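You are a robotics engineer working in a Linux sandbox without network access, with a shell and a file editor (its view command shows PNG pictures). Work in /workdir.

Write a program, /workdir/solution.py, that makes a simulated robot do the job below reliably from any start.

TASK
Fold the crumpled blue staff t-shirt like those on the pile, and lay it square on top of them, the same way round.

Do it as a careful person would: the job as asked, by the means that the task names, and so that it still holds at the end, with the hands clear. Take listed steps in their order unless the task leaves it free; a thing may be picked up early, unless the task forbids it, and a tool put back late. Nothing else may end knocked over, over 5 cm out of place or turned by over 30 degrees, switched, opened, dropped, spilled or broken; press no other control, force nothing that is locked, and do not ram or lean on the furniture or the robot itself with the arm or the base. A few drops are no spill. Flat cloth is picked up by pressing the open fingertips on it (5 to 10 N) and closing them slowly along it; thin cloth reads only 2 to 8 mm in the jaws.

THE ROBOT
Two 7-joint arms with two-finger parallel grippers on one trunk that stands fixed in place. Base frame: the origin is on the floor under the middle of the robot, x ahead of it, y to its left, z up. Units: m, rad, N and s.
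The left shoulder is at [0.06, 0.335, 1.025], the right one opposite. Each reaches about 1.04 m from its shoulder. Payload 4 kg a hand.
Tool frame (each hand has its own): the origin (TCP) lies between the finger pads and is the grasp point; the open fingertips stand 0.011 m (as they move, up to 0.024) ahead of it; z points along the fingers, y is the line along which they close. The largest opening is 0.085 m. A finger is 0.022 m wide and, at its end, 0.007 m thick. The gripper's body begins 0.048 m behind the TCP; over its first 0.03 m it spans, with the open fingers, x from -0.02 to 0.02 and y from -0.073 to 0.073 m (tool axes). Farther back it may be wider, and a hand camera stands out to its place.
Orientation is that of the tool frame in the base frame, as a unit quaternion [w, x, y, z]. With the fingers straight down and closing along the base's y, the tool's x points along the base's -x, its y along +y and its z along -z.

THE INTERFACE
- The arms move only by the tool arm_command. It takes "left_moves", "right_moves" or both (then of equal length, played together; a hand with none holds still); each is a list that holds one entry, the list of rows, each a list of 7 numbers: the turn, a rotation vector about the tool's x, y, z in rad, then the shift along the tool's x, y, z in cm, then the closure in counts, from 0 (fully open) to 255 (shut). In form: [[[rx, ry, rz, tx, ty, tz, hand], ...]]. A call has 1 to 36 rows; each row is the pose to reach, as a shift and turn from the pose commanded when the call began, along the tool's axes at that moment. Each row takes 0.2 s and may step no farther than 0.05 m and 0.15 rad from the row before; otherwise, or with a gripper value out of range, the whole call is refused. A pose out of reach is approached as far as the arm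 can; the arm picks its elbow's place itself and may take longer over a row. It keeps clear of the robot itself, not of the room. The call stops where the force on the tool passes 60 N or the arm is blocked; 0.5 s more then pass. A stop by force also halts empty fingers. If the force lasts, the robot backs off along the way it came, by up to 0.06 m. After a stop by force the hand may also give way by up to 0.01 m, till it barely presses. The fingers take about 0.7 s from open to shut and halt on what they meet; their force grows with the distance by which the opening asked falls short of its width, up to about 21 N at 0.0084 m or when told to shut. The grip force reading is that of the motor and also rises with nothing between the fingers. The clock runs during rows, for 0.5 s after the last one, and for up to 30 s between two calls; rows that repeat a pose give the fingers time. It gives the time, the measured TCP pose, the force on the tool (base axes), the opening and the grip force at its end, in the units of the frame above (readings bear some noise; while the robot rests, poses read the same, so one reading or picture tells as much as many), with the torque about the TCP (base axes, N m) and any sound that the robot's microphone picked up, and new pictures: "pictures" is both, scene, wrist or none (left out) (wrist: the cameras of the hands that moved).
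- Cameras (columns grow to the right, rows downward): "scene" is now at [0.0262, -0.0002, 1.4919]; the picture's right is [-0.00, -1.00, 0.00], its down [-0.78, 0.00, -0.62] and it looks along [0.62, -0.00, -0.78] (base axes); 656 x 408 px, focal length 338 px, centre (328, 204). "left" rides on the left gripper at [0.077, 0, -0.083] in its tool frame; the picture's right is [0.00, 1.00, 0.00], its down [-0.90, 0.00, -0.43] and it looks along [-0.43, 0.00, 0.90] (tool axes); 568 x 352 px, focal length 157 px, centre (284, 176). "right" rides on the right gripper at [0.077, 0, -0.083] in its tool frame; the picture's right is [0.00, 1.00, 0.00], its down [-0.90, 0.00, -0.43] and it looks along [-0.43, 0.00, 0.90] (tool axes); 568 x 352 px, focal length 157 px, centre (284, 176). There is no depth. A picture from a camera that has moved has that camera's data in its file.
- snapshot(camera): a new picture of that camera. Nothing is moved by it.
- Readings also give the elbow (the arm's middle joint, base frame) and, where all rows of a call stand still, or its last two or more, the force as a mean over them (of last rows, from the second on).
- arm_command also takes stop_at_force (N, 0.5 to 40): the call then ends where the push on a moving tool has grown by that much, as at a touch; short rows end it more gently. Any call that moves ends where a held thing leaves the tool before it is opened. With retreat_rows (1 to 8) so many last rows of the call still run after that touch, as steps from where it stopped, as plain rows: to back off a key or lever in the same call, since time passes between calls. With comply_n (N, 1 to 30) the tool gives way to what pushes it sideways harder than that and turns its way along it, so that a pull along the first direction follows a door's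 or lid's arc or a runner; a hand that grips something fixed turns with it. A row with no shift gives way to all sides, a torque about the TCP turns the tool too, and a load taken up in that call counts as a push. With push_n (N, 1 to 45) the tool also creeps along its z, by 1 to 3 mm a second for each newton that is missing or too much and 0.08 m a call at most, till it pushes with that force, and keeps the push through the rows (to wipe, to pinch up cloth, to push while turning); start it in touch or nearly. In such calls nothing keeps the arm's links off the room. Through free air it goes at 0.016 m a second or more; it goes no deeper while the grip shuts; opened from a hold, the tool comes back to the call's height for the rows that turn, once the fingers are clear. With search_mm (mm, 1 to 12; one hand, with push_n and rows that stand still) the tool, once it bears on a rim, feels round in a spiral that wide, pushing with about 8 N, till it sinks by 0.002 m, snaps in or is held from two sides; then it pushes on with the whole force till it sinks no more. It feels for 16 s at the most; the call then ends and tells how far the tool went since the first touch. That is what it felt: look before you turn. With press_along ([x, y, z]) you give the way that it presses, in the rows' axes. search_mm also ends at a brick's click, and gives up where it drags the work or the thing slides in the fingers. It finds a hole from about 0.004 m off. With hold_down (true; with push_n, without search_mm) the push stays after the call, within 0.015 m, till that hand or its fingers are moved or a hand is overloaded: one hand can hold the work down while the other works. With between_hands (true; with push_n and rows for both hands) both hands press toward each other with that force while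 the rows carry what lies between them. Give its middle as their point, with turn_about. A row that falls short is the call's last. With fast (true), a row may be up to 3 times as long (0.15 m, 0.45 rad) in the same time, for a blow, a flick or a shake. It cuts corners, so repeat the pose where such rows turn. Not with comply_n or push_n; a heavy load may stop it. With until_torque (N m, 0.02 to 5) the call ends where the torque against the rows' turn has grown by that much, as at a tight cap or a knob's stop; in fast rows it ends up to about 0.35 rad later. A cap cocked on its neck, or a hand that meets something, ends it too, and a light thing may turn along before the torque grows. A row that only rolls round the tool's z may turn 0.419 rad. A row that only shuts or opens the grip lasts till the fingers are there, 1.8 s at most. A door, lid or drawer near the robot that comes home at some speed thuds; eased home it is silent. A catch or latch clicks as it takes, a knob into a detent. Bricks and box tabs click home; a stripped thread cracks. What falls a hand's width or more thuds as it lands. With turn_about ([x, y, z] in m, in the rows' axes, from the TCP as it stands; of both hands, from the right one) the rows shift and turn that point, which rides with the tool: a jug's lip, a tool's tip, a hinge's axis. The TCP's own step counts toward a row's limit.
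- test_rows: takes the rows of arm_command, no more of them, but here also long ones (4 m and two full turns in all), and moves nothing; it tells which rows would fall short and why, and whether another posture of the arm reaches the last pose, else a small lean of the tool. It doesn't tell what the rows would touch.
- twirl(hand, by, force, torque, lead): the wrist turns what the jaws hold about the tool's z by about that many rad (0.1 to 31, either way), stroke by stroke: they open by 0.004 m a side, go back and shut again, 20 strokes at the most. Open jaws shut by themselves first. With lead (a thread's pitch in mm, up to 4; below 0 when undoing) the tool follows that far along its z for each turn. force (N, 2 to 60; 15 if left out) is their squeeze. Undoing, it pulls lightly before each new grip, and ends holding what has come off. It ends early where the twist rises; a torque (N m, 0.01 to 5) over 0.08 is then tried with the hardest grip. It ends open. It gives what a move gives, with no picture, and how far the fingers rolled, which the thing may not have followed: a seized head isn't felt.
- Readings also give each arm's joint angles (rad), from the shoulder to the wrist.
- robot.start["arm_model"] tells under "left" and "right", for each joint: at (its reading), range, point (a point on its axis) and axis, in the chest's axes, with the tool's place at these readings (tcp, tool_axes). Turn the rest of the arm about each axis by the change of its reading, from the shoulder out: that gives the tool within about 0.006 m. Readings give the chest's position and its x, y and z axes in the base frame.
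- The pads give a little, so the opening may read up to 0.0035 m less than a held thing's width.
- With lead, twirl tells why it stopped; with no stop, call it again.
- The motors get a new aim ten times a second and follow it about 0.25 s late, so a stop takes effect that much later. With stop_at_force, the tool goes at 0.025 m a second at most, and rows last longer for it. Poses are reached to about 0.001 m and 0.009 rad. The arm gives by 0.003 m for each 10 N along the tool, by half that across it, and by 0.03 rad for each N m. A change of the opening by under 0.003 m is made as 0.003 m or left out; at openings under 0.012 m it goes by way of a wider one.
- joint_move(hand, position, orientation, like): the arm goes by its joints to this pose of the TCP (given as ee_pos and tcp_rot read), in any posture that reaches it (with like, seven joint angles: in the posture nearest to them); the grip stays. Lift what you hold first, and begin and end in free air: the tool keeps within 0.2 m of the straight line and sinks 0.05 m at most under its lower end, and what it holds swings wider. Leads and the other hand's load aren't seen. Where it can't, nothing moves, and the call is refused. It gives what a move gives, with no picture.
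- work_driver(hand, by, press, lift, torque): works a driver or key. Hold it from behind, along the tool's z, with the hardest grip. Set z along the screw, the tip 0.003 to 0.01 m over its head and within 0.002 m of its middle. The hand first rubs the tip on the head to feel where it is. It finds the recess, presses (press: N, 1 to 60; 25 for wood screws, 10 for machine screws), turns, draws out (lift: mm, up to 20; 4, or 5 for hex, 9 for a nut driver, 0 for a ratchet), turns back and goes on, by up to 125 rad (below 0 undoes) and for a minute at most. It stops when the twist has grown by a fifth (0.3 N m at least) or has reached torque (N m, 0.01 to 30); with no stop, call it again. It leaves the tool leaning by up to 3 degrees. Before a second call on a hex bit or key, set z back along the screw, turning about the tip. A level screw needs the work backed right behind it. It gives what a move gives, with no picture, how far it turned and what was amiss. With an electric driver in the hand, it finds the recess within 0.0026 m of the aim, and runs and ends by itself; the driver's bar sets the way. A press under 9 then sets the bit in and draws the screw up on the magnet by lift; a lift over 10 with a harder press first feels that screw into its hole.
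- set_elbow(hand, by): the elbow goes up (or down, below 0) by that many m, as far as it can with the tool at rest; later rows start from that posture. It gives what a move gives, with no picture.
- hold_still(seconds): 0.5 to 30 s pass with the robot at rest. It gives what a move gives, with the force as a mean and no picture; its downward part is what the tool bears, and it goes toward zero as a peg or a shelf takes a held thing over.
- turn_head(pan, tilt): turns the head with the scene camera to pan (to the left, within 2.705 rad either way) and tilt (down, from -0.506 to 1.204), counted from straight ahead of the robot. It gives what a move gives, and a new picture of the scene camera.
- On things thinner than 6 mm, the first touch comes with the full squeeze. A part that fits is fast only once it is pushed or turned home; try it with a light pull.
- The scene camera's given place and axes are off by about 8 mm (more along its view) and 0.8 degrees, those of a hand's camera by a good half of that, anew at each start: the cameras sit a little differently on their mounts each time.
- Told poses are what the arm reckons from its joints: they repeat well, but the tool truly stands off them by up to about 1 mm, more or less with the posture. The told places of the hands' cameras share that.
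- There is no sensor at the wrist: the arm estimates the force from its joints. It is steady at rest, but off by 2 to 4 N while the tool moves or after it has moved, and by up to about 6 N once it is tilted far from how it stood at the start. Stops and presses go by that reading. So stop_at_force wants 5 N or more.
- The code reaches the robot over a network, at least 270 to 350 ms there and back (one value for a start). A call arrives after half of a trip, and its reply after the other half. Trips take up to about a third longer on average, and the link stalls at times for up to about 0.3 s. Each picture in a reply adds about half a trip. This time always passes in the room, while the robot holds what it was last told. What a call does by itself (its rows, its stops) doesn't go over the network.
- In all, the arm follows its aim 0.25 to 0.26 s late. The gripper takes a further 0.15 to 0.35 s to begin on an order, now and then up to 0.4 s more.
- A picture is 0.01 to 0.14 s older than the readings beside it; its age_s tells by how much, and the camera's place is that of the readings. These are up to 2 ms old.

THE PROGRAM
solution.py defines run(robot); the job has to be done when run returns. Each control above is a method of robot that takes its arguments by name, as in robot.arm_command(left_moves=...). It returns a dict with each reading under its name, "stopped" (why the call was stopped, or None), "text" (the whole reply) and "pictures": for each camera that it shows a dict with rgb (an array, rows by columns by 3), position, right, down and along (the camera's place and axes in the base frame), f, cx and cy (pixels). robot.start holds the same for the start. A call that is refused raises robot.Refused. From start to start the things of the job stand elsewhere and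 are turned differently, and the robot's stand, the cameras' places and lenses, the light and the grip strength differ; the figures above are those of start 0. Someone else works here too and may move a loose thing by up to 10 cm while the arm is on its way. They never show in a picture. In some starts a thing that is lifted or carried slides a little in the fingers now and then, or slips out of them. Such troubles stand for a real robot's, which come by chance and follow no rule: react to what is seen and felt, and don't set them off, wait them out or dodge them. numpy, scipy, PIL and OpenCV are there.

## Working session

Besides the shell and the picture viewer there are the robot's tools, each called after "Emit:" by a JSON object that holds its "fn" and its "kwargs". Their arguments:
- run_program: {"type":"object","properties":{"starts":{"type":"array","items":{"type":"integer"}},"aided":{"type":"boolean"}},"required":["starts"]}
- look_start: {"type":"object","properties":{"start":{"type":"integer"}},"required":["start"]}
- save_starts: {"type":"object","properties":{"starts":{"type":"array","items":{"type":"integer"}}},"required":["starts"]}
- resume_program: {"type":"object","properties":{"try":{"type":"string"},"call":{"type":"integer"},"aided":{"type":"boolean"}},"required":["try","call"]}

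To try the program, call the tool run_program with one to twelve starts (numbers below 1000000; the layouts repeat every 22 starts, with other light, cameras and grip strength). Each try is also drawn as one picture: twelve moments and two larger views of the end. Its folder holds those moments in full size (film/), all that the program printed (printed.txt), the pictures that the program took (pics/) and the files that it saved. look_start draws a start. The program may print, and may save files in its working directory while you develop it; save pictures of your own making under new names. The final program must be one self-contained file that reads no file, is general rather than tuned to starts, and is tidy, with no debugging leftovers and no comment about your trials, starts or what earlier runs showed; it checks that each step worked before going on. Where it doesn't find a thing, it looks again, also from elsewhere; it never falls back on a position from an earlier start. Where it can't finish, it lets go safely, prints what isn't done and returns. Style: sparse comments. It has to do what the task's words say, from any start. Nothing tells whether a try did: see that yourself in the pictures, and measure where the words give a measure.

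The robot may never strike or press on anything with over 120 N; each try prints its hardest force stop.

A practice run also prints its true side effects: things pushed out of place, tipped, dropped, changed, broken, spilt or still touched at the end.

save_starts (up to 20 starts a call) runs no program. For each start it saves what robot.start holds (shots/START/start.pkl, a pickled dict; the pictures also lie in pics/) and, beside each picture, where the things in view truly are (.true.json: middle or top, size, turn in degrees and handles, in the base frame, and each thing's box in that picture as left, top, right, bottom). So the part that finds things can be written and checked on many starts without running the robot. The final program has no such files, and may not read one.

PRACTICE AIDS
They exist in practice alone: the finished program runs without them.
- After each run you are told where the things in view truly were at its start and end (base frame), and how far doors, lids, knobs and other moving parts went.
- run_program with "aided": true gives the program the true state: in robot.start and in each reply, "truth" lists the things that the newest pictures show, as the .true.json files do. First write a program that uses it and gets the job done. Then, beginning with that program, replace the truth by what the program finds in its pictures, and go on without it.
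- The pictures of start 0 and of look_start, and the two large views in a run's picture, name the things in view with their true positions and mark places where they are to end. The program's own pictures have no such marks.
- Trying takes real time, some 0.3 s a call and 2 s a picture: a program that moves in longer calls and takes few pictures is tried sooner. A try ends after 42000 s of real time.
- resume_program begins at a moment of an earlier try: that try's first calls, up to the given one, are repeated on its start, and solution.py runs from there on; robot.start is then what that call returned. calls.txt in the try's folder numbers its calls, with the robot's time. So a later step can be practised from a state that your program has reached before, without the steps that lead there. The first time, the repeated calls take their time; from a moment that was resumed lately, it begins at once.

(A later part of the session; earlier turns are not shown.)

```bash
cd /workdir; cat src/p1_view.py src/p2_shapes.py
```

```text
# ---------------------------------------------------------------- pictures

CELL = 0.0025
ORIGIN = np.array([0.2, -1.0])
MAP = ORIGIN + CELL * np.moveaxis(np.mgrid[:480, :760], 0, -1)
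WORKPLACE = (abs(MAP[..., 0] - 0.78) < 0.42) & (abs(MAP[..., 1] + 0.08) < 0.75)


def cells(xy):
    """Places on the table as (column, row) of the top views."""
    return ((np.asarray(xy, float) - ORIGIN) / CELL)[..., ::-1]


def places(uv):
    return ORIGIN + CELL * np.asarray(uv, float)[..., ::-1]


def sample(image, xy):
    uv = cells(xy)
    return ndi.map_coordinates(image.astype(np.float32), [uv[..., 1], uv[..., 0]], order=1)


def disk(radius):
    n = 2 * int(round(radius / CELL)) + 1
    return cv2.getStructuringElement(cv2.MORPH_ELLIPSE, (n, n))


def grown(mask, radius):
    return (cv2.dilate if radius > 0 else cv2.erode)(mask.astype(np.uint8), disk(abs(radius))) > 0


def filled(polygon):
    mask = np.zeros(MAP.shape[:2], np.uint8)
    cv2.fillPoly(mask, [np.round(16 * cells(polygon)).astype(np.int32)], 1, shift=4)
    return mask > 0


def largest(mask):
    labels, n = ndi.label(mask)
    return labels == 1 + np.argmax(np.bincount(labels.ravel(), minlength=2)[1:])


def area(mask):
    return mask.sum() * CELL ** 2


def nearest_in(mask, xy):
    return MAP[mask][np.argmin(np.linalg.norm(MAP[mask] - xy, axis=1))]


def outline(mask):
    contours, _ = cv2.findContours(mask.astype(np.uint8), cv2.RETR_EXTERNAL, cv2.CHAIN_APPROX_NONE)
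    return ndi.gaussian_filter1d(places(max(contours, key=len)[:, 0]), 1.0, axis=0, mode="wrap")


class View:
    """A picture with its camera, whose mount may be corrected by a turn and a shift in its own axes."""

    def __init__(self, name, picture, mount=np.zeros(6)):
        self.name, self.picture = name, picture
        axes = np.array([picture[k] for k in ("right", "down", "along")], float).T
        self.position = picture["position"] + axes @ mount[3:]
        self.axes = axes @ rotvec(mount[:3])
        self.centre = np.array([picture["cx"], picture["cy"]]) - 0.5

    def pixels(self, points):
        d = (points - self.position) @ self.axes
        return self.centre + self.picture["f"] * d[..., :2] / np.maximum(d[..., 2:], 1e-3)

    def rays(self, pixels):
        return np.c_[(pixels - self.centre) / self.picture["f"], np.ones(len(pixels))] @ self.axes.T

    def top(self, z):
        """The picture as seen from above, true for things at height z."""
        uv = self.pixels(np.dstack([MAP, np.full(MAP.shape[:2], z)])).astype(np.float32)
        return cv2.remap(self.picture["rgb"].astype(np.float32), uv[..., 0], uv[..., 1], cv2.INTER_LINEAR)


def blueness(top):
    smooth = cv2.GaussianBlur(top, (0, 0), 0.8)
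    return (smooth[..., 2] - smooth[..., 0]) / (smooth[..., 2] + smooth[..., 0] + 20)


def bluest(blue):
    """The parts of a top view that are surely cloth."""
    return grown(grown(blue > max(np.percentile(blue[WORKPLACE], 97) - 0.08, 0.08), -0.015), 0.015) & WORKPLACE


def segment(top):
    """Masks of the blue cloth (with its print), of the print and of the bare table."""
    blue, light = blueness(top), top.mean(2)
    sure = bluest(blue)
    ring = grown(sure, 0.05) & ~grown(sure, 0.015) & (light > 30)
    if not ring.any():
        return ring, ring, ring
    ring &= light >= np.median(light[ring])
    grey = np.median(blue[ring])
    share = (blue - grey) / (np.median(blue[sure]) - grey)
    cloth = grown(grown(share > 0.42, -0.003), 0.003)
    whole = ndi.binary_fill_holes(cloth)
    white = grown(whole, -0.006) & (share < 0.6) & (light > 1.4 * np.median(light[sure]))
    return whole, white, (abs(share) < 0.25) & (light > 0.55 * np.median(light[ring])) & ~whole


def common_height(a, b):
    """The height at which the cloth in two views coincides best."""
    def overlap(z):
        tops = a.top(z), b.top(z)
        one, other = (bluest(blueness(t)) for t in tops)
        return (one & other).sum() / (((one | other) & (tops[0][..., 2] > 0) & (tops[1][..., 2] > 0)).sum() + 1)
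    return max(np.arange(0.6, 0.93, 0.015), key=overlap)


def tracks(views, z):
    """Spots on the cloth that several views show: rows of spot, view, pixel column and pixel row."""
    tops = [v.top(z) for v in views]
    greys = [np.log(t[..., 0] + 30) for t in tops]
    half, slack, found, spots = 11, 16, [], []
    for top, grey in zip(tops, greys):
        near = grown(segment(top)[0], 0.005) & grown(top[..., 2] > 0, -0.04)
        corners = cv2.goodFeaturesToTrack(cv2.GaussianBlur(grey, (0, 0), 1.2), 30, 0.03, 9, mask=near.astype(np.uint8), blockSize=7)
        for u, v in [] if corners is None else corners[:, 0].astype(int):
            if min(u, v, grey.shape[1] - 1 - u, grey.shape[0] - 1 - v) < half + slack:
                continue
            patch, seen, r = grey[v - half:v + half + 1, u - half:u + half + 1], [], half + slack
            for k, other in enumerate(greys):
                score = cv2.matchTemplate(other[v - r:v + r + 1, u - r:u + r + 1], patch, cv2.TM_CCOEFF_NORMED)
                j, i = np.unravel_index(np.argmax(score), score.shape)
                if score[j, i] > 0.8 and 0 < min(i, j) and max(i, j) < 2 * slack:
                    fine = [0.5 * (s[0] - s[2]) / (s[0] - 2 * s[1] + s[2] - 1e-9) for s in (score[j, i - 1:i + 2], score[j - 1:j + 2, i])]
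                    seen.append([len(spots), k, *views[k].pixels(np.r_[places(np.add([u + i - slack, v + j - slack], fine)), z])])
            if len(seen) >= 3:
                found += seen
                spots.append((u, v))
    return np.array(found).reshape(-1, 4)


def adjust(views, z):
    """The tracked spots in space, and the mount corrections that make the views agree."""
    found, names = tracks(views, z), sorted({v.name for v in views})
    if len(found) < 30:
        return None
    spot, which = found[:, :2].astype(int).T
    spread = np.array([[0.008] * 3 + [0.008] * 3 if n == "scene" else [0.0045] * 3 + [0.004] * 3 for n in names])
    weight = np.ones(len(found))

    def misses(x):
        mounts = dict(zip(names, x.reshape(-1, 6) * spread))
        start, way = np.zeros((2, len(found), 3))
        for k, v in enumerate(views):
            v = View(v.name, v.picture, mounts[v.name])
            start[which == k], way[which == k] = v.position, v.rays(found[which == k, 2:])
        across = np.eye(3) - way[:, :, None] * way[:, None] / (way ** 2).sum(1)[:, None, None]
        A, b = np.zeros((spot.max() + 1, 3, 3)), np.zeros((spot.max() + 1, 3, 1))
        np.add.at(A, spot, weight[:, None, None] * across)
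        np.add.at(b, spot, weight[:, None, None] * across @ start[..., None])
        points = np.linalg.solve(A, b)[..., 0]
        return (across @ (points[spot] - start)[..., None])[..., 0] / 0.002, points, mounts

    x = np.zeros(spread.size)
    for scale in (4, 2, 1, 0.6, 0.4, 0.4):
        x = least_squares(lambda x: np.r_[(misses(x)[0] * np.sqrt(weight)[:, None]).ravel(), x], x).x
        weight = 1 / (1 + (misses(x)[0] ** 2).sum(1) / scale ** 2)
    return misses(x)[1:]


def relief(views, spots, levels):
    """For a grid of places, the levels at which the knit looks most alike in several views."""
    def blur(image, width):
        return cv2.GaussianBlur(image, (0, 0), width)
    greys, scores = [np.log(v.picture["rgb"].astype(np.float32).sum(2) + 30) for v in views], []
    for z in levels:
        knits = []
        for v, grey in zip(views, greys):
            uv = v.pixels(np.dstack([spots, np.full(spots.shape[:2], z)])).astype(np.float32)
            top = cv2.remap(grey, uv[..., 0], uv[..., 1], cv2.INTER_CUBIC)
            knit = np.tanh((blur(top, 0.6) - blur(top, 2)) / 0.03)
            knits.append((knit, np.sqrt(blur(knit ** 2, 3.5) + 1e-9)))
        scores.append(sum(blur(a * b, 3.5) / (p * q) for (a, p), (b, q) in itertools.combinations(knits, 2)))
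    return ndi.median_filter(levels[np.argmax(scores, axis=0)], 7)


# ---------------------------------------------------------------- shapes

# The shirt's frame: origin between the collar's peaks, x toward the collar, y to the left of that.
LENGTH, HALF_BODY, HALF_SPAN = 0.68, 0.237, 0.365
HALF_SHIRT = np.array([(-LENGTH, 0), (-LENGTH, -0.234), (-0.27, -0.243), (-0.28, -0.3), (-0.16, -HALF_SPAN),
                       (-0.06, -0.205), (0, -0.078), (-0.018, -0.04), (-0.02, 0)])
SHIRT = np.vstack([HALF_SHIRT, HALF_SHIRT[-2:0:-1] * [1, -1]])
PRINT_DROP = 0.224
FOLDED = np.array([0.36, 0.28])
PILE_PRINT_DROP = 0.048
PRINT_SKEW = 0.015


class Pose:
    """A frame on the table."""

    def __init__(self, origin, angle):
        self.origin, self.angle = np.asarray(origin, float), wrapped(angle)
        self.axes = np.array([heading(angle), heading(angle + PI / 2)])

    def at(self, local):
        return self.origin + np.asarray(local, float) @ self.axes

    def local(self, xy):
        return (np.asarray(xy, float) - self.origin) @ self.axes.T

    def shifted(self, local):
        return Pose(self.at(local), self.angle)


def box(size):
    return np.array([(-1, -1), (1, -1), (1, 1), (-1, 1)]) * np.asarray(size) / 2


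def rim(polygon, step=0.005):
    """Evenly spaced points round a polygon, counterclockwise, and their outward normals."""
    polygon = np.asarray(polygon, float)
    if cv2.contourArea(polygon.astype(np.float32), oriented=True) < 0:
        polygon = polygon[::-1]
    closed = np.vstack([polygon, polygon[:1]])
    way = np.r_[0, np.cumsum(np.linalg.norm(np.diff(closed, axis=0), axis=1))]
    points = np.c_[tuple(np.interp(np.arange(0, way[-1] - step / 2, step), way, c) for c in closed.T)]
    along = np.roll(points, -2, 0) - np.roll(points, 2, 0)
    return points, along[:, ::-1] * [1, -1] / (np.linalg.norm(along, axis=1, keepdims=True) + 1e-9)


class Edge:
    """The outline of a mask, to which model outlines are fitted."""

    def __init__(self, mask):
        self.points, self.normals = rim(outline(mask), CELL)
        self.tree = cKDTree(np.c_[self.points, 0.015 * self.normals])

    def nearest(self, model, pose):
        return self.tree.query(np.c_[pose.at(model[0]), 0.015 * model[1] @ pose.axes])

    def matches(self, model, pose, within=0.012):
        return self.nearest(model, pose)[0] < within

    def snap(self, model, pose, scales=(0.06, 0.04, 0.03, 0.02, 0.015, 0.01, 0.01, 0.007, 0.007)):
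        for scale in scales:
            miss, k = self.nearest(model, pose)
            points, n = pose.at(model[0]), self.normals[k]
            middle = points.mean(0)
            arm = points - middle
            J = np.c_[n, arm[:, 0] * n[:, 1] - arm[:, 1] * n[:, 0]]
            weighted = J.T / (1 + (miss / scale) ** 2) ** 2
            step = np.linalg.solve(weighted @ J + np.diag([0.3, 0.3, 0.01]), weighted @ ((self.points[k] - points) * n).sum(1))
            pose = Pose(Pose(middle + step[:2], step[2]).at(pose.origin - middle), pose.angle + step[2])
        return pose


def part(model, chosen):
    return model[0][chosen], model[1][chosen]


def prints(top, white):
    """The whole prints in a top view, as poses with x toward the collar."""
    labels, n = ndi.label(grown(white, 0.012))
    found = []
    for k in range(1, n + 1):
        patch, red = labels == k, top[..., 0]
        if area(patch) < 0.008:
            continue
        ground = np.median(red[patch & ~grown(white, 0.005)])
        weight = np.clip(red[patch] - ground - 0.15 * (np.percentile(red[patch], 95) - ground), 0, None)
        middle = np.average(MAP[patch], 0, weight)
        spread, axes = np.linalg.eigh(np.cov(MAP[patch].T, aweights=weight))
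        up = axes[:, 0] * -np.sign(weight @ ((MAP[patch] - middle) @ axes[:, 0]) ** 3)
        if 0.041 < spread[1] ** 0.5 < 0.062 and 0.012 < spread[0] ** 0.5 < 0.028:
            found.append(Pose(middle, bearing(up) - PRINT_SKEW))
    return found


def fit_shirt(mask):
    """The pose at which most of the spread shirt's outline lies on the mask's."""
    edge, model, middle = Edge(mask), rim(SHIRT, 0.012), MAP[mask].mean(0)
    tries = [Pose(middle, a).shifted([0.31 + dx, dy]) for a in np.arange(0, 2 * PI, PI / 8)
             for dx, dy in ((0, 0), (0.05, 0), (-0.05, 0), (0, 0.06), (0, -0.06))]
    return max((edge.snap(model, p) for p in tries), key=lambda p: np.exp(-(edge.nearest(model, p)[0] / 0.012) ** 2).sum())


def corners(top, mask):
    """Spots just inside the corners of the cloth, each with a merit that is high for sharp and smooth ones."""
    points = rim(outline(mask), CELL)[0]
    ahead, behind = np.roll(points, -12, 0) - points, np.roll(points, 12, 0) - points
    opening = np.angle((behind @ [1, 1j]) / (ahead @ [1, 1j])) % (2 * PI)
    shade = np.log(top[..., 2] + 10)
    creases = abs(ndi.gaussian_filter(shade, 1.2) - ndi.gaussian_filter(shade, 3))
    inner, found = grown(mask, -0.012), []
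    for k in np.flatnonzero((opening == ndi.minimum_filter1d(opening, 25, mode="wrap")) & (opening < 2.4)):
        inward = unit(ahead[k] + behind[k])
        spot = points[k] + inward * min(0.019 / np.sin(opening[k] / 2), 0.04)
        near = inner & (np.linalg.norm(MAP - spot, axis=2) < 0.035)
        if near.sum() > 20:
            found.append((spot, -max(opening[k] - 1.7, 0) - min(20 * creases[near].mean(), 1.0)))
    return found
```

```bash
cd /workdir; sed -n 240,290p src/p4_job.py; ls runs | tail -12; cat dev/lg.py; cat src/t_rel.py
```

```text
        if not all(map(self.holds, HANDS)):
            raise Slip("the shirt slipped from the fingers")

    def lay(self, goal, path, leans=()):
        """Draws the hanging cloth through points (y, z) of the goal line, lets go and looks."""
        half = self.line()[1] - 0.002
        ways = {h: [dict(xy=goal.at([SIDE[h] * half, y]), z=z) for y, z in path] for h in HANDS}
        self.carry({h: way[:-2] + [dict(way[-2], lean=dict(leans).get(h, (0, 0)))] for h, way in ways.items()})
        self.carry({h: [dict(way[-1], pace=0.03)] for h, way in ways.items()})
        onward = np.sign(path[-1][0] - path[-2][0])
        self.look({h: [dict(grip=130), dict(by=np.r_[[0.01 * SIDE[h], 0.025 * onward] @ goal.axes, 0.012]),
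                       dict(by=(-0.025, 0, 0.045) if h in dict(leans) else (0, 0, 0.08))] for h in HANDS})

    def free_span(self):
        """The stretch of table left of the pile."""
        return self.pile.at(box(FOLDED))[:, 1].max(), self.left_edge

    def drag_out(self, h):
        """Lays what one hand holds out in a row across the table."""
        right, left = self.free_span()
        start, end = (right + 0.18, left - 0.1) if h == "left" else (min(left - 0.14, 0.3), right + 0.16)
        x = self.near_edge + 0.17
        self.move({h: [dict(by=(0, 0, 0.03)), dict(xy=(x, start), z=self.table + 0.74, yaw=SIDE[h] * PI, lean=(0, 0)),
                       dict(xy=(x, end), z=self.table + 0.05)]})
        self.move({h: [dict(grip=60), dict(by=(0, 0.03 * SIDE[h], 0.02)), dict(by=(0, 0, 0.1))]})

    def slide_pile(self, goal):
        """Pushes the pile sideways to a pose by its lower edge, with the open fingertips."""
        way = np.sign(self.pile.local(goal.origin)[1])
        toward, lean = way * goal.axes[1], 0.3 if way < 0 else 0.05
        touch, end = (p.at([0, -way * (FOLDED[1] / 2 + 0.012 - 0.025 * lean)]) for p in (self.pile, goal))
        self.move({"right": [dict(xy=touch - 0.045 * toward, z=self.pile_top + 0.08, yaw=goal.angle - PI / 2, grip=0,
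                                  lean=lean * toward)]}, "scene")
        if self.differs(self.picture("scene")):
            raise Moved
        self.move({"right": [dict(z=self.table + 0.025, pace=0.025)]})
        if not self.move({"right": [dict(z=self.table - 0.001, pace=0.01)]}):
            self.move({"right": [dict(xy=end, pace=0.02)]})
        self.look({"left": [{}, {}], "right": [dict(by=np.r_[-0.025 * toward, 0.005]), dict(z=self.pile_top + 0.1)]})


# ---------------------------------------------------------------- the job

FIRST_RUN = 0.555
CROSS_FOLD = 0.329
CROSS_REACH = (0.218, 0.195)
RIGHT_FOLD, LEFT_FOLD = 0.131, 0.144
FROM_FOLD, FROM_HEM, FROM_COLLAR = 0.032, 0.047, 0.068
GATHER = 0.026
OVERSHOOT = 0.038
BOTH_REACH = -0.19
034_start6
035_start6
036_start1
036_start3
036_start7
036_start9
037_start22
037_start24
037_start27
037_start28
037_start30
037_start35
import sys,glob,re
for f in sorted(glob.glob(f'/workdir/runs/{sys.argv[1]}*/printed.txt')):
    print('#',f)
    for l in open(f):
        l=re.sub(r'np\.float64\(([-\d.e]+)\)',lambda m:f'{float(m.group(1)):.3f}',l.rstrip()).replace('array','').replace('  ',' ')
        l=re.sub(r' corners=\S+','',l); l=re.sub(r' real=\d+','',l); l=l.replace('stopped in row','stop').replace('the force on the tool changed by as much as','F')
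        if 'differs False' in l or l.startswith(' File') or '~~' in l: continue
        if len(sys.argv)>2 and not re.search(sys.argv[2],l): continue
        print(l[:200])
"""t_rel.py runs: overhead look and relief at each stage"""
from t_over import *
import time
F=float(os.environ.get("F",1.7))
def groups(pat):
    for run in sorted(glob.glob(f'/workdir/runs/{pat}*')):
        L=looks([os.path.basename(run)]); gs=[]
        j=job_of(run)
        fs=[f for f in sorted(glob.glob(run+'/pics/*_left.png')+glob.glob(run+'/pics/*_right.png')) if int(os.path.basename(f)[:3])>5 and load(f)['along'][2]<-0.93]
        for f in fs:
            n=int(os.path.basename(f)[:3])
            if gs and n-gs[-1][-1][0]==1: gs[-1].append((n,f))
            else: gs.append([(n,f)])
        for g in gs:
            if len(g)<4: continue
            g=g[-4:]; h=g[0][1][:-4].split('_')[-1]
            views=[View(h,load(f),j.mounts[h]) for n,f in g]
            m=[l for l in L if int(l[0].split()[1][:3])==g[0][0]]
            if m: yield m[0][0],views,m[0][2],m[0][3],m[0][4],j
if __name__=='__main__':
  rows=[]
  for pat in sys.argv[1:]:
    a,b=[],[]
    for name,views,z,mark,cloth,j in groups(pat):
        g=mark.at(np.stack(np.meshgrid(np.arange(0.27,-0.17,-0.002),np.arange(0.2,-0.2,-0.002),indexing='ij'),-1))
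        base=j.table if z<0.77 else j.pile_top
        t0=time.time(); H=relief(views,g,base+np.arange(-0.004,0.066,0.002))-base
        top=views[0].top(z); im=np.dstack([sample(top[...,c],g) for c in range(3)]).clip(0,255).astype(np.uint8)
        a.append(cv2.resize(im,None,fx=F,fy=F)); cv2.putText(a[-1],name.replace('start','s'),(2,12),0,0.45,(255,0,0),1)
        c=cv2.applyColorMap((H/0.06*255).clip(0,255).astype(np.uint8),cv2.COLORMAP_TURBO)[...,::-1]*(0.35+0.65*(sample(cloth,g)>0.5))[...,None]
        b.append(cv2.resize(c.astype(np.uint8),None,fx=F,fy=F))
        zone=H[40:180,45:155]; txt=' '.join(f'{1000*q:.0f}' for q in np.percentile(zone,[5,25,50,75,95,99]))
        cv2.putText(b[-1],txt,(2,int(215*F)),0,0.5,(255,255,255),1); print(name,txt,round(time.time()-t0,1))
    if a: rows+=[np.hstack(a),np.hstack(b)]
  w=max(r.shape[1] for r in rows)
  Image.fromarray(np.vstack([np.pad(r,((0,0),(0,w-r.shape[1]),(0,0))) for r in rows])).save('/workdir/pics/t.png')
```

```bash
cd /workdir; python3 dev/lg.py 037 'lift|measure_fold|check_smooth|inspect|find_pile' | cut -c1-190 | awk '/^#/{print;next}{print}' | grep -v 'find_pile' | tail -150
```

```text
[lift] t=191.7 | l [0.407 0.279 1.368] e=5/5 F=[-0. -0. 0.] g=3.1 | r [ 0.378 -0.123 1.366] e=6/9 F=[ 0. 1. -1.] g=3.5
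[lift] t=224.8 | l [0.416 0.349 1.366] e=7/13 F=[-1. 0. 1.] g=3.1 | r [ 0.369 -0.164 1.363] e=5/6 F=[ 0. -0. -1.] g=4.7
[lift] t=258.5 | l [0.409 0.35 1.371] e=3/5 F=[ 0. 1. -1.] g=4.3 | r [ 0.375 -0.204 1.37 ] e=5/7 F=[ 2. 0. -0.] g=5.1
[lift] t=298.1 | l [0.389 0.304 1.413] e=7/2 F=[-1. 1. -0.] g=7.4 | r [ 0.389 -0.154 1.414] e=8/7 F=[-0. 1. 1.] g=3.5
[lift] t=333.6 | l [0.408 0.356 1.373] e=7/10 F=[ 0. 0. -0.] g=2.7 | r [ 0.372 -0.19  1.372] e=8/6 F=[-1. 2. -0.] g=3.9
[lift] t=366.9 | l [0.377 0.321 1.334] e=5/6 F=[-0. -1. 1.] g=3.9 | r [ 0.4  -0.272 1.334] e=7/12 F=[-1. 0. 1.] g=3.5
[lift] t=418.2 | l [0.892 0.482 1.121] e=5/15 F=[-0. -1. -0.] g=3.1 | r [0.464 0.485 1.116] e=9/11 F=[ 2. 1. -1.] g=3.1
 == measure_fold (([0.661, 0.141]), 90.200) 0.137
[check_smooth] t=453.5 | l [0.644 0.261 1.03 ] e=1/0 F=[-1. -1. 1.] g=85.0
[check_smooth] t=456.2 | l [0.709 0.166 1.031] e=2/2 F=[-2. 1. 3.] g=85.0
[check_smooth] t=458.8 | l [0.588 0.125 1.031] e=1/2 F=[-0. 2. 2.] g=85.0
 == check_smooth 0.01200000000000001
[lift] t=481.6 | l [ 0.787 -0.142 1.285] e=7/7 F=[-5. -2. 1.] g=6.6 | r [ 0.542 -0.14  1.282] e=7/8 F=[3. 0. 0.] g=7.0
 == measure_fold (([0.658, 0.223]), -0.300) 0.14300000000000002
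[check_smooth] t=500.9 | l [0.64 0.294 1.03 ] e=1/6 F=[-2. 1. 2.] g=85.0
[check_smooth] t=502.9 | l [0.706 0.199 1.03 ] e=1/6 F=[-2. 0. 1.] g=85.0
[check_smooth] t=504.8 | l [0.585 0.159 1.029] e=1/7 F=[-0. 1. 2.] g=85.0
 == check_smooth 0.014000000000000012
[lift] t=525.7 | l [0.547 0.154 1.253] e=5/4 F=[ 5. -1. 0.] g=7.0 | r [0.791 0.152 1.249] e=10/16 F=[-6. 1. -1.] g=5.9
[check_smooth] t=543.0 | r [ 0.652 -0.147 1.072] e=2/10 F=[-2. 1. 1.] g=85.0
[check_smooth] t=545.0 | r [ 0.717 -0.243 1.073] e=1/10 F=[-0. 2. 0.] g=85.0
[check_smooth] t=547.1 | r [ 0.597 -0.283 1.074] e=0/8 F=[ 1. -2. 2.] g=85.0
 == check_smooth 0.038000000000000034
[lift] t=568.0 | l [ 0.55 -0.277 1.017] e=8/4 F=[-0. -2. 3.] g=3.9 | r [ 0.79 -0.277 1.016] e=9/4 F=[-0. 0. -1.] g=6.2
[check_smooth] t=585.9 | r [ 0.65 -0.106 1.083] e=2/7 F=[-2. -0. 2.] g=85.0
[check_smooth] t=588.6 | r [ 0.716 -0.199 1.083] e=3/7 F=[-1. -1. 1.] g=85.0
[check_smooth] t=590.8 | r [ 0.597 -0.242 1.084] e=1/7 F=[ 2. -0. 1.] g=85.0
 == check_smooth 0.038000000000000034
 == inspect None ((([0.048, 0.005]), -2.800), (([ 0.706, -0.183]), 0.300))
 == inspect None ((([0.048, 0.005]), -2.800), (([ 0.718, -0.485]), 3.600))
# /workdir/runs/037_start27/printed.txt
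[lift] t=41.0 | l [0.392 0.239 1.417] e=3/6 F=[ 2. -0. 1.] g=3.6 | r [ 0.389 -0.094 1.415] e=6/2 F=[ 3. -1. -4.] g=5.3
[lift] t=77.1 | l [0.358 0.163 1.343] e=7/6 F=[ 3. -1. 0.] g=3.6 | r [ 0.435 -0.264 1.339] e=11/7 F=[ 2. 0. -3.] g=3.6
[lift] t=109.3 | l [0.366 0.3  1.327] e=9/3 F=[ 0. -0. -0.] g=3.6 | r [ 0.415 -0.291 1.328] e=7/8 F=[ 2. 1. -3.] g=2.7
[lift] t=138.6 | l [0.377 0.306 1.337] e=7/8 F=[ 1. 0. -1.] g=3.6 | r [ 0.405 -0.275 1.339] e=5/5 F=[ 1. 0. -4.] g=4.1
[lift] t=184.2 | l [0.414 0.357 1.374] e=6/9 F=[ 1. 0. -1.] g=3.2 | r [ 0.374 -0.199 1.372] e=7/9 F=[ 3. 0. -3.] g=4.4
[lift] t=218.7 | l [0.376 0.305 1.342] e=8/11 F=[ 1. -0. -1.] g=4.4 | r [ 0.401 -0.275 1.341] e=9/9 F=[ 1. -0. -2.] g=3.6
[lift] t=278.7 | l [0.896 0.486 1.116] e=9/10 F=[ 0. -1. 0.] g=3.2 | r [0.464 0.482 1.119] e=6/7 F=[ 2. -1. -6.] g=3.2
 == measure_fold (([0.681, 0.136]), 86.600) 0.133
[check_smooth] t=315.2 | l [0.646 0.259 1.031] e=1/10 F=[ 1. 1. -0.] g=84.8
[check_smooth] t=317.8 | l [0.71 0.165 1.031] e=1/10 F=[ 1. -0. -0.] g=85.2
[check_smooth] t=319.8 | l [0.59 0.125 1.031] e=1/10 F=[1. 0. 0.] g=84.8
 == check_smooth 0.014000000000000012
[lift] t=338.4 | l [ 0.791 -0.144 1.284] e=8/19 F=[-1. -0. 2.] g=6.5 | r [ 0.54 -0.145 1.281] e=11/7 F=[ 6. -2. -4.] g=7.1
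 == measure_fold (([0.647, 0.223]), 1.700) 0.138
[check_smooth] t=357.2 | l [0.644 0.295 1.031] e=2/7 F=[ 1. 1. -1.] g=85.2
[check_smooth] t=359.7 | l [0.706 0.202 1.028] e=2/7 F=[1. 0. 0.] g=85.2
[check_smooth] t=361.7 | l [0.587 0.161 1.032] e=1/7 F=[-0. 1. 0.] g=85.2
 == check_smooth 0.02200000000000002
[lift] t=383.4 | l [0.553 0.155 1.253] e=6/11 F=[ 4. -1. -1.] g=6.8 | r [0.804 0.152 1.245] e=15/15 F=[ 0. 0. -6.] g=6.8
[check_smooth] t=402.2 | r [ 0.652 -0.146 1.074] e=1/5 F=[ 0. -2. -1.] g=85.2
[check_smooth] t=404.8 | r [ 0.717 -0.241 1.074] e=1/6 F=[ 0. -0. -1.] g=85.2
[check_smooth] t=406.7 | r [ 0.597 -0.28  1.074] e=1/8 F=[ 2. -1. -2.] g=85.2
 == check_smooth 0.030000000000000027
[lift] t=434.9 | l [ 0.556 -0.279 1.017] e=8/6 F=[ 3. -1. 0.] g=4.8 | r [ 0.794 -0.278 1.012] e=13/3 F=[-0. 0. -2.] g=6.5
[check_smooth] t=450.8 | r [ 0.651 -0.108 1.083] e=2/5 F=[-1. -0. -1.] g=85.2
[check_smooth] t=453.4 | r [ 0.717 -0.202 1.084] e=2/8 F=[ 1. -2. 0.] g=85.2
[check_smooth] t=455.3 | r [ 0.597 -0.243 1.083] e=1/8 F=[1. 1. 0.] g=85.2
 == check_smooth 0.030000000000000027
 == inspect None ((([0.043, 0.003]), 2.600), (([ 0.706, -0.182]), -0.000))
 == inspect None ((([0.043, 0.003]), 2.600), (([ 0.716, -0.491]), 2.300))
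# /workdir/runs/037_start28/printed.txt
[lift] t=42.6 | l [0.389 0.341 1.417] e=5/4 F=[ 0. 0. -1.] g=3.2 | r [0.391 0.005 1.415] e=6/7 F=[ 2. 0. -1.] g=6.5
[lift] t=79.9 | l [0.409 0.41 1.385] e=6/11 F=[ 1. 2. -1.] g=3.2 | r [ 0.376 -0.056 1.381] e=7/9 F=[ 2. -0. 0.] g=4.3
[lift] t=119.3 | l [0.384 0.419 1.345] e=6/10 F=[ 1. -1. -1.] g=4.0 | r [ 0.402 -0.167 1.342] e=6/9 F=[ 1. -2. 0.] g=4.0
[lift] t=151.3 | l [0.378 0.418 1.339] e=4/9 F=[ 1. -0. 1.] g=4.0 | r [ 0.41 -0.184 1.338] e=5/8 F=[ 0. -0. -1.] g=3.6
[lift] t=208.0 | l [0.899 0.482 1.116] e=11/18 F=[-0. 2. -1.] g=3.6 | r [0.463 0.485 1.119] e=8/3 F=[ 2. -1. 0.] g=3.2
 == measure_fold (([0.682, 0.133]), 87.700) 0.13
[check_smooth] t=241.3 | l [0.645 0.261 1.033] e=2/5 F=[ 0. -1. -0.] g=85.1
[check_smooth] t=243.2 | l [0.712 0.164 1.031] e=1/3 F=[ 0. 2. -0.] g=85.1
[check_smooth] t=245.0 | l [0.591 0.125 1.031] e=1/4 F=[1. 0. 0.] g=85.1
 == check_smooth 0.010000000000000009
[lift] t=262.4 | l [ 0.792 -0.141 1.288] e=5/11 F=[-6. 4. 1.] g=5.6 | r [ 0.542 -0.143 1.283] e=8/6 F=[ 6. -2. -2.] g=7.2
 == measure_fold (([0.634, 0.232]), 2.400) 0.137
[check_smooth] t=280.3 | l [0.644 0.297 1.03 ] e=1/7 F=[-0. 1. -1.] g=85.1
[check_smooth] t=282.1 | l [0.708 0.2  1.031] e=1/6 F=[ 0. 0. -1.] g=85.1
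[check_smooth] t=283.9 | l [0.588 0.161 1.031] e=0/6 F=[0. 2. 1.] g=85.1
 == check_smooth 0.018000000000000016
[lift] t=301.0 | l [0.55 0.155 1.256] e=4/3 F=[ 3. 2. -1.] g=5.9 | r [0.799 0.154 1.249] e=11/11 F=[-2. -2. 0.] g=6.8
[check_smooth] t=318.4 | r [ 0.652 -0.146 1.074] e=1/9 F=[ 1. -2. -1.] g=85.1
[check_smooth] t=320.3 | r [ 0.717 -0.242 1.075] e=0/7 F=[ 0. -1. -0.] g=85.1
[check_smooth] t=322.1 | r [ 0.597 -0.281 1.076] e=1/6 F=[ 1. -1. 0.] g=85.1
 == check_smooth 0.026000000000000023
[lift] t=342.8 | l [ 0.553 -0.275 1.015] e=11/5 F=[ 0. 4. -1.] g=4.0 | r [ 0.8  -0.28  1.014] e=11/8 F=[-1. -2. -2.] g=6.8
[check_smooth] t=359.0 | r [ 0.651 -0.108 1.085] e=0/3 F=[ 1. -2. -2.] g=85.1
[check_smooth] t=361.5 | r [ 0.716 -0.202 1.086] e=1/1 F=[ 0. -1. -1.] g=85.1
[check_smooth] t=363.6 | r [ 0.596 -0.241 1.085] e=2/3 F=[ 2. -1. 0.] g=85.1
 == check_smooth 0.026000000000000023
 == inspect None ((([ 0.043, -0.002]), -1.000), (([ 0.705, -0.183]), 0.200))
 == inspect None ((([ 0.043, -0.002]), -1.000), (([ 0.713, -0.398]), 2.200))
# /workdir/runs/037_start30/printed.txt
[lift] t=43.4 | l [0.394 0.197 1.417] e=5/3 F=[ 1. -1. -0.] g=3.2 | r [ 0.394 -0.143 1.419] e=3/6 F=[ 2. -0. -3.] g=6.0
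[lift] t=81.6 | l [0.409 0.267 1.38 ] e=7/4 F=[ 0. 0. -2.] g=4.0 | r [ 0.378 -0.191 1.377] e=11/5 F=[ 1. -1. 0.] g=5.2
[lift] t=114.2 | l [0.397 0.247 1.366] e=7/7 F=[-0. -2. 1.] g=4.0 | r [ 0.386 -0.228 1.367] e=6/7 F=[ 0. 0. -1.] g=4.8
[lift] t=147.2 | l [0.392 0.281 1.351] e=6/8 F=[ 0. -2. -1.] g=4.4 | r [ 0.395 -0.297 1.352] e=6/6 F=[1. 0. 1.] g=3.6
[lift] t=192.3 | l [0.413 0.298 1.379] e=6/8 F=[-2. -2. 1.] g=3.6 | r [ 0.382 -0.241 1.38 ] e=4/7 F=[ 1. 2. -1.] g=4.0
[lift] t=224.5 | l [0.383 0.275 1.345] e=6/9 F=[-0. -1. -4.] g=3.6 | r [ 0.405 -0.32  1.345] e=7/6 F=[ 2. 1. -0.] g=4.4
[lift] t=275.7 | l [0.894 0.481 1.123] e=6/25 F=[-3. -1. -2.] g=6.0 | r [0.467 0.484 1.119] e=7/9 F=[-1. 0. -2.] g=4.0
 == measure_fold (([0.675, 0.135]), 90.200) 0.134
[check_smooth] t=312.8 | l [0.643 0.26 1.031] e=0/4 F=[-3. -1. -1.] g=85.2
[check_smooth] t=314.7 | l [0.707 0.165 1.03 ] e=1/4 F=[-1. -2. 0.] g=85.2
[check_smooth] t=316.7 | l [0.588 0.125 1.03 ] e=1/4 F=[-2. -1. -1.] g=85.2
 == check_smooth 0.014000000000000012
[lift] t=339.9 | l [ 0.793 -0.141 1.283] e=9/5 F=[-6. -1. 0.] g=7.6 | r [ 0.542 -0.141 1.285] e=7/12 F=[ 4. -1. 0.] g=7.2
 == measure_fold (([0.646, 0.232]), 0.900) 0.133
[check_smooth] t=357.4 | l [0.645 0.296 1.031] e=1/5 F=[ 0. -1. 0.] g=85.2
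[check_smooth] t=359.4 | l [0.71 0.2  1.031] e=0/5 F=[-3. -2. -1.] g=85.2
[check_smooth] t=361.2 | l [0.589 0.161 1.031] e=1/6 F=[-1. -4. -2.] g=85.2
 == check_smooth 0.014000000000000012
[lift] t=380.8 | l [0.557 0.155 1.253] e=7/6 F=[ 2. 0. -3.] g=7.6 | r [0.814 0.151 1.251] e=9/23 F=[-5. 1. -2.] g=7.2
[check_smooth] t=398.7 | r [ 0.653 -0.148 1.075] e=0/10 F=[-0. -1. -1.] g=84.8
[check_smooth] t=400.5 | r [ 0.718 -0.243 1.075] e=0/9 F=[ 1. -1. 1.] g=84.8
[check_smooth] t=402.6 | r [ 0.597 -0.283 1.075] e=0/10 F=[-0. 1. 3.] g=84.8
 == check_smooth 0.026000000000000023
[lift] t=423.5 | l [ 0.555 -0.278 1.018] e=7/2 F=[ 0. -1. -1.] g=4.0 | r [ 0.805 -0.283 1.015] e=10/4 F=[-2. -0. -0.] g=4.4
[check_smooth] t=440.2 | r [ 0.654 -0.109 1.084] e=2/3 F=[-1. 0. -0.] g=85.2
[check_smooth] t=442.8 | r [ 0.719 -0.204 1.084] e=2/7 F=[1. 0. 2.] g=85.2
[check_smooth] t=444.8 | r [ 0.598 -0.244 1.084] e=2/7 F=[-1. 1. 1.] g=85.2
 == check_smooth 0.03400000000000003
 == inspect None ((([0.046, 0.002]), 1.100), (([ 0.707, -0.184]), -0.600))
 == inspect None ((([0.046, 0.002]), 1.100), (([ 0.711, -0.542]), 2.500))
# /workdir/runs/037_start35/printed.txt
[lift] t=44.3 | l [0.392 0.196 1.417] e=4/3 F=[-1. -1. -2.] g=3.6 | r [ 0.398 -0.142 1.418] e=4/5 F=[-0. -0. -1.] g=4.0
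[lift] t=82.7 | l [0.382 0.196 1.361] e=7/8 F=[-1. -1. -1.] g=3.3 | r [ 0.401 -0.253 1.359] e=8/6 F=[ 0. 3. -3.] g=5.6
[lift] t=118.2 | l [0.385 0.28 1.333] e=6/11 F=[-2. -0. -2.] g=4.3 | r [ 0.402 -0.318 1.332] e=7/4 F=[1. 4. 1.] g=5.0
[lift] t=150.4 | l [0.384 0.224 1.343] e=5/3 F=[-1. -1. -2.] g=4.0 | r [ 0.402 -0.263 1.343] e=5/8 F=[1. 2. 0.] g=4.3
[lift] t=203.7 | l [0.877 0.483 1.122] e=5/33 F=[-3. -2. -1.] g=2.3 | r [0.469 0.486 1.118] e=7/9 F=[ 2. 1. -2.] g=3.6
 == measure_fold (([0.68 , 0.142]), 91.800) 0.131
[check_smooth] t=239.1 | l [0.634 0.26 1.03 ] e=0/7 F=[-1. -0. -1.] g=85.1
[check_smooth] t=241.2 | l [0.699 0.164 1.03 ] e=1/7 F=[-0. 0. -0.] g=85.1
[check_smooth] t=243.1 | l [0.579 0.125 1.031] e=0/7 F=[-0. -0. -0.] g=85.1
 == check_smooth 0.006000000000000005
[lift] t=265.0 | l [ 0.795 -0.14  1.285] e=6/7 F=[-4. -0. -1.] g=7.3 | r [ 0.545 -0.145 1.283] e=10/5 F=[ 4. 1. -3.] g=7.6
 == measure_fold (([0.651, 0.229]), 1.000) 0.135
[check_smooth] t=284.1 | l [0.645 0.295 1.031] e=1/5 F=[ 0. -1. 0.] g=85.1
[check_smooth] t=286.3 | l [0.711 0.2  1.031] e=1/4 F=[-1. -0. -1.] g=85.1
[check_smooth] t=288.1 | l [0.59 0.161 1.032] e=1/3 F=[-0. 0. -1.] g=85.1
 == check_smooth 0.010000000000000009
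[lift] t=309.6 | l [0.55 0.156 1.252] e=8/4 F=[ 4. -1. -1.] g=7.3 | r [0.8  0.151 1.249] e=11/14 F=[-2. -0. -2.] g=7.6
[check_smooth] t=329.2 | r [ 0.65 -0.147 1.075] e=1/7 F=[ 1. 0. -1.] g=85.1
[check_smooth] t=331.9 | r [ 0.716 -0.241 1.075] e=1/7 F=[-0. -0. -1.] g=85.1
[check_smooth] t=334.0 | r [ 0.595 -0.281 1.074] e=1/7 F=[ 1. 2. -1.] g=85.1
 == check_smooth 0.020000000000000018
[lift] t=354.2 | l [ 0.553 -0.282 1.019] e=5/5 F=[ 0. -2. -2.] g=6.3 | r [ 0.799 -0.28  1.011] e=14/5 F=[-1. -1. 1.] g=7.9
[check_smooth] t=372.1 | r [ 0.65 -0.107 1.084] e=1/6 F=[0. 1. 1.] g=85.1
[check_smooth] t=375.0 | r [ 0.715 -0.201 1.084] e=2/6 F=[ 1. 0. -1.] g=85.1
[check_smooth] t=377.1 | r [ 0.595 -0.242 1.084] e=1/6 F=[1. 3. 0.] g=85.1
 == check_smooth 0.020000000000000018
 == inspect None ((([0.039, 0.003]), -2.300), (([ 0.705, -0.184]), 0.300))
 == inspect None ((([0.039, 0.003]), -2.300), (([ 0.707, -0.533]), -2.000))
```

```bash
cd /workdir; for r in 036_start1 036_start3 036_start7 036_start9 037_start22 037_start24 037_start27 037_start28 037_start30 037_start35; do echo $r; grep -E '^ +pile ' runs/$r/printed.txt | paste - - | sed 's/  */ /g' | uniq | cut -c1-140; done; python3 dev/lg.py 037_start35 | tail -32
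```

```text
036_start1
 pile [0.71, -0.504, 0.769] -89.0	 pile [0.71, -0.504, 0.769] -89.0
036_start3
 pile [0.71, -0.504, 0.769] -89.0	 pile [0.71, -0.504, 0.769] -89.0
 pile [0.71, -0.504, 0.769] -89.0	
036_start7
 pile [0.71, -0.504, 0.769] -89.0	 pile [0.71, -0.504, 0.769] -89.0
036_start9
 pile [0.71, -0.504, 0.769] -89.0	 pile [0.71, -0.504, 0.769] -89.0
037_start22
 pile [0.71, -0.504, 0.769] -89.0	 pile [0.71, -0.504, 0.769] -89.0
 pile [0.71, -0.504, 0.769] -89.0	 pile [0.719, -0.499, 0.769] -87.0
 pile [0.723, -0.502, 0.749] -89.0	
037_start24
 pile [0.71, -0.504, 0.769] -89.0	 pile [0.71, -0.504, 0.769] -89.0
 pile [0.72, -0.498, 0.769] -87.0	 pile [0.724, -0.5, 0.749] -89.0
037_start27
 pile [0.71, -0.504, 0.769] -89.0	 pile [0.71, -0.504, 0.769] -89.0
037_start28
037_start30
 pile [0.71, -0.554, 0.769] -89.0	 pile [0.716, -0.562, 0.749] -91.0
 pile [0.712, -0.55, 0.769] -86.0	 pile [0.716, -0.552, 0.749] -89.0
037_start35
 pile [0.71, -0.554, 0.769] -89.0	 pile [0.716, -0.562, 0.749] -91.0
 pile [0.718, -0.549, 0.769] -86.0	 pile [0.722, -0.55, 0.749] -89.0
[grab] t=341.9 | l [ 0.554 -0.078 0.795] e=1/3 F=[ 0. -1. -0.] g=59.7 | r [ 0.799 -0.079 0.792] e=3/9 F=[ 0. 1. -1.] g=57.1
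[grab] t=350.4 | l [ 0.557 -0.076 0.795] e=0/4 F=[-4. 3. 9.] g=7.6 | r [ 0.798 -0.078 0.793] e=0/20 F=[ 0. 2. 10.] g=8.9
[lift] t=354.2 | l [ 0.553 -0.282 1.019] e=5/5 F=[ 0. -2. -2.] g=6.3 | r [ 0.799 -0.28  1.011] e=14/5 F=[-1. -1. 1.] g=7.9
[lay] t=357.0 | l [ 0.554 -0.116 0.84 ] e=1/5 F=[ 0. -1. -1.] g=6.3 | r [ 0.802 -0.116 0.84 ] e=1/13 F=[0. 0. 0.] g=7.9
[lay] t=359.3 | l [ 0.553 -0.067 0.806] e=1/4 F=[ 0. -2. 2.] g=6.3 | r [ 0.802 -0.067 0.806] e=2/4 F=[0. 2. 1.] g=7.9
[look] t=365.9 | l [0.479 0.62 1.048] e=2/4 F=[-1. -1. 2.] g=41.6 | r [ 0.426 -0.682 1.051] e=7/7 F=[-0. -1. -0.] g=41.9
   top_z=0.819 own_corners=[[0.834,-0.127,0.781],[0.811,-0.188,0.786],[0.735,-0.162,0.78],[0.739,-0.223,0.796]] lies_open=0.3 neck=[0.877,-0.193,0.781]
[mark] t=370.4 | r [ 0.598 -0.184 1.085] e=3/3 F=[ 2. -1. -0.] g=85.1
 == mark (([ 0.666, -0.188]), 2.600)
[check_smooth] t=372.1 | r [ 0.65 -0.107 1.084] e=1/6 F=[0. 1. 1.] g=85.1
[check_smooth] t=375.0 | r [ 0.715 -0.201 1.084] e=2/6 F=[ 1. 0. -1.] g=85.1
[check_smooth] t=377.1 | r [ 0.595 -0.242 1.084] e=1/6 F=[1. 3. 0.] g=85.1
 == check_smooth 0.020000000000000018
 == inspect None ((([0.039, 0.003]), -2.300), (([ 0.705, -0.184]), 0.300))
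[slide_pile] t=381.9 | r [0.699 0.006 0.859] e=3/6 F=[ 3. 2. -1.] g=85.1
[slide_pile] t=383.9 | r [0.703 0.005 0.767] e=2/9 F=[1. 1. 0.] g=85.1
[slide_pile] t=385.6 | r [0.702 0.006 0.745] e=6/11 F=[-0. 1. 8.] g=85.5
[slide_pile] t=390.7 | r [ 0.707 -0.403 0.738] e=6/8 F=[-0. 9. 7.] g=85.5
[look] t=394.7 | l [0.479 0.62 1.048] e=2/4 F=[ 1. -0. 1.] g=41.6 | r [ 0.421 -0.687 1.047] e=8/8 F=[-1. 3. -0.] g=85.1
   top_z=0.819 own_corners=[[0.838,-0.482,0.781],[0.812,-0.543,0.786],[0.737,-0.514,0.78],[0.739,-0.574,0.796]] lies_open=0.3 neck=[0.878,-0.55,0.781]
   pile [0.718, -0.549, 0.769] -86.0
   pile [0.722, -0.55, 0.749] -89.0
[mark] t=398.6 | r [ 0.604 -0.551 1.084] e=2/5 F=[ 1. 0. -0.] g=85.1
 == mark (([ 0.668, -0.536]), 0.300)
 == inspect None ((([0.039, 0.003]), -2.300), (([ 0.707, -0.533]), -2.000))
[look] t=401.0 | l [0.479 0.62 1.048] e=2/4 F=[ 1. -0. -0.] g=41.6 | r [ 0.42 -0.681 1.051] e=2/9 F=[1. 2. 1.] g=85.1
   top_z=0.819 own_corners=[[0.838,-0.482,0.781],[0.812,-0.543,0.786],[0.737,-0.514,0.78],[0.739,-0.574,0.796]] lies_open=0.3 neck=[0.878,-0.55,0.781]
   pile [0.718, -0.549, 0.769] -86.0
   pile [0.722, -0.55, 0.749] -89.0
[closeups] t=406.5 | r [ 0.42 -0.68 1.05] e=0/8 F=[1. 1. 1.] g=85.1 | l [ 0.707 -0.133 0.95 ] e=1/7 F=[-1. -1. -1.] g=83.5
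[closeups] t=408.8 | l [ 0.706 -0.133 0.799] e=2/0 F=[-2. -2. 0.] g=83.5
Done: the shirt lies folded on the pile.
```

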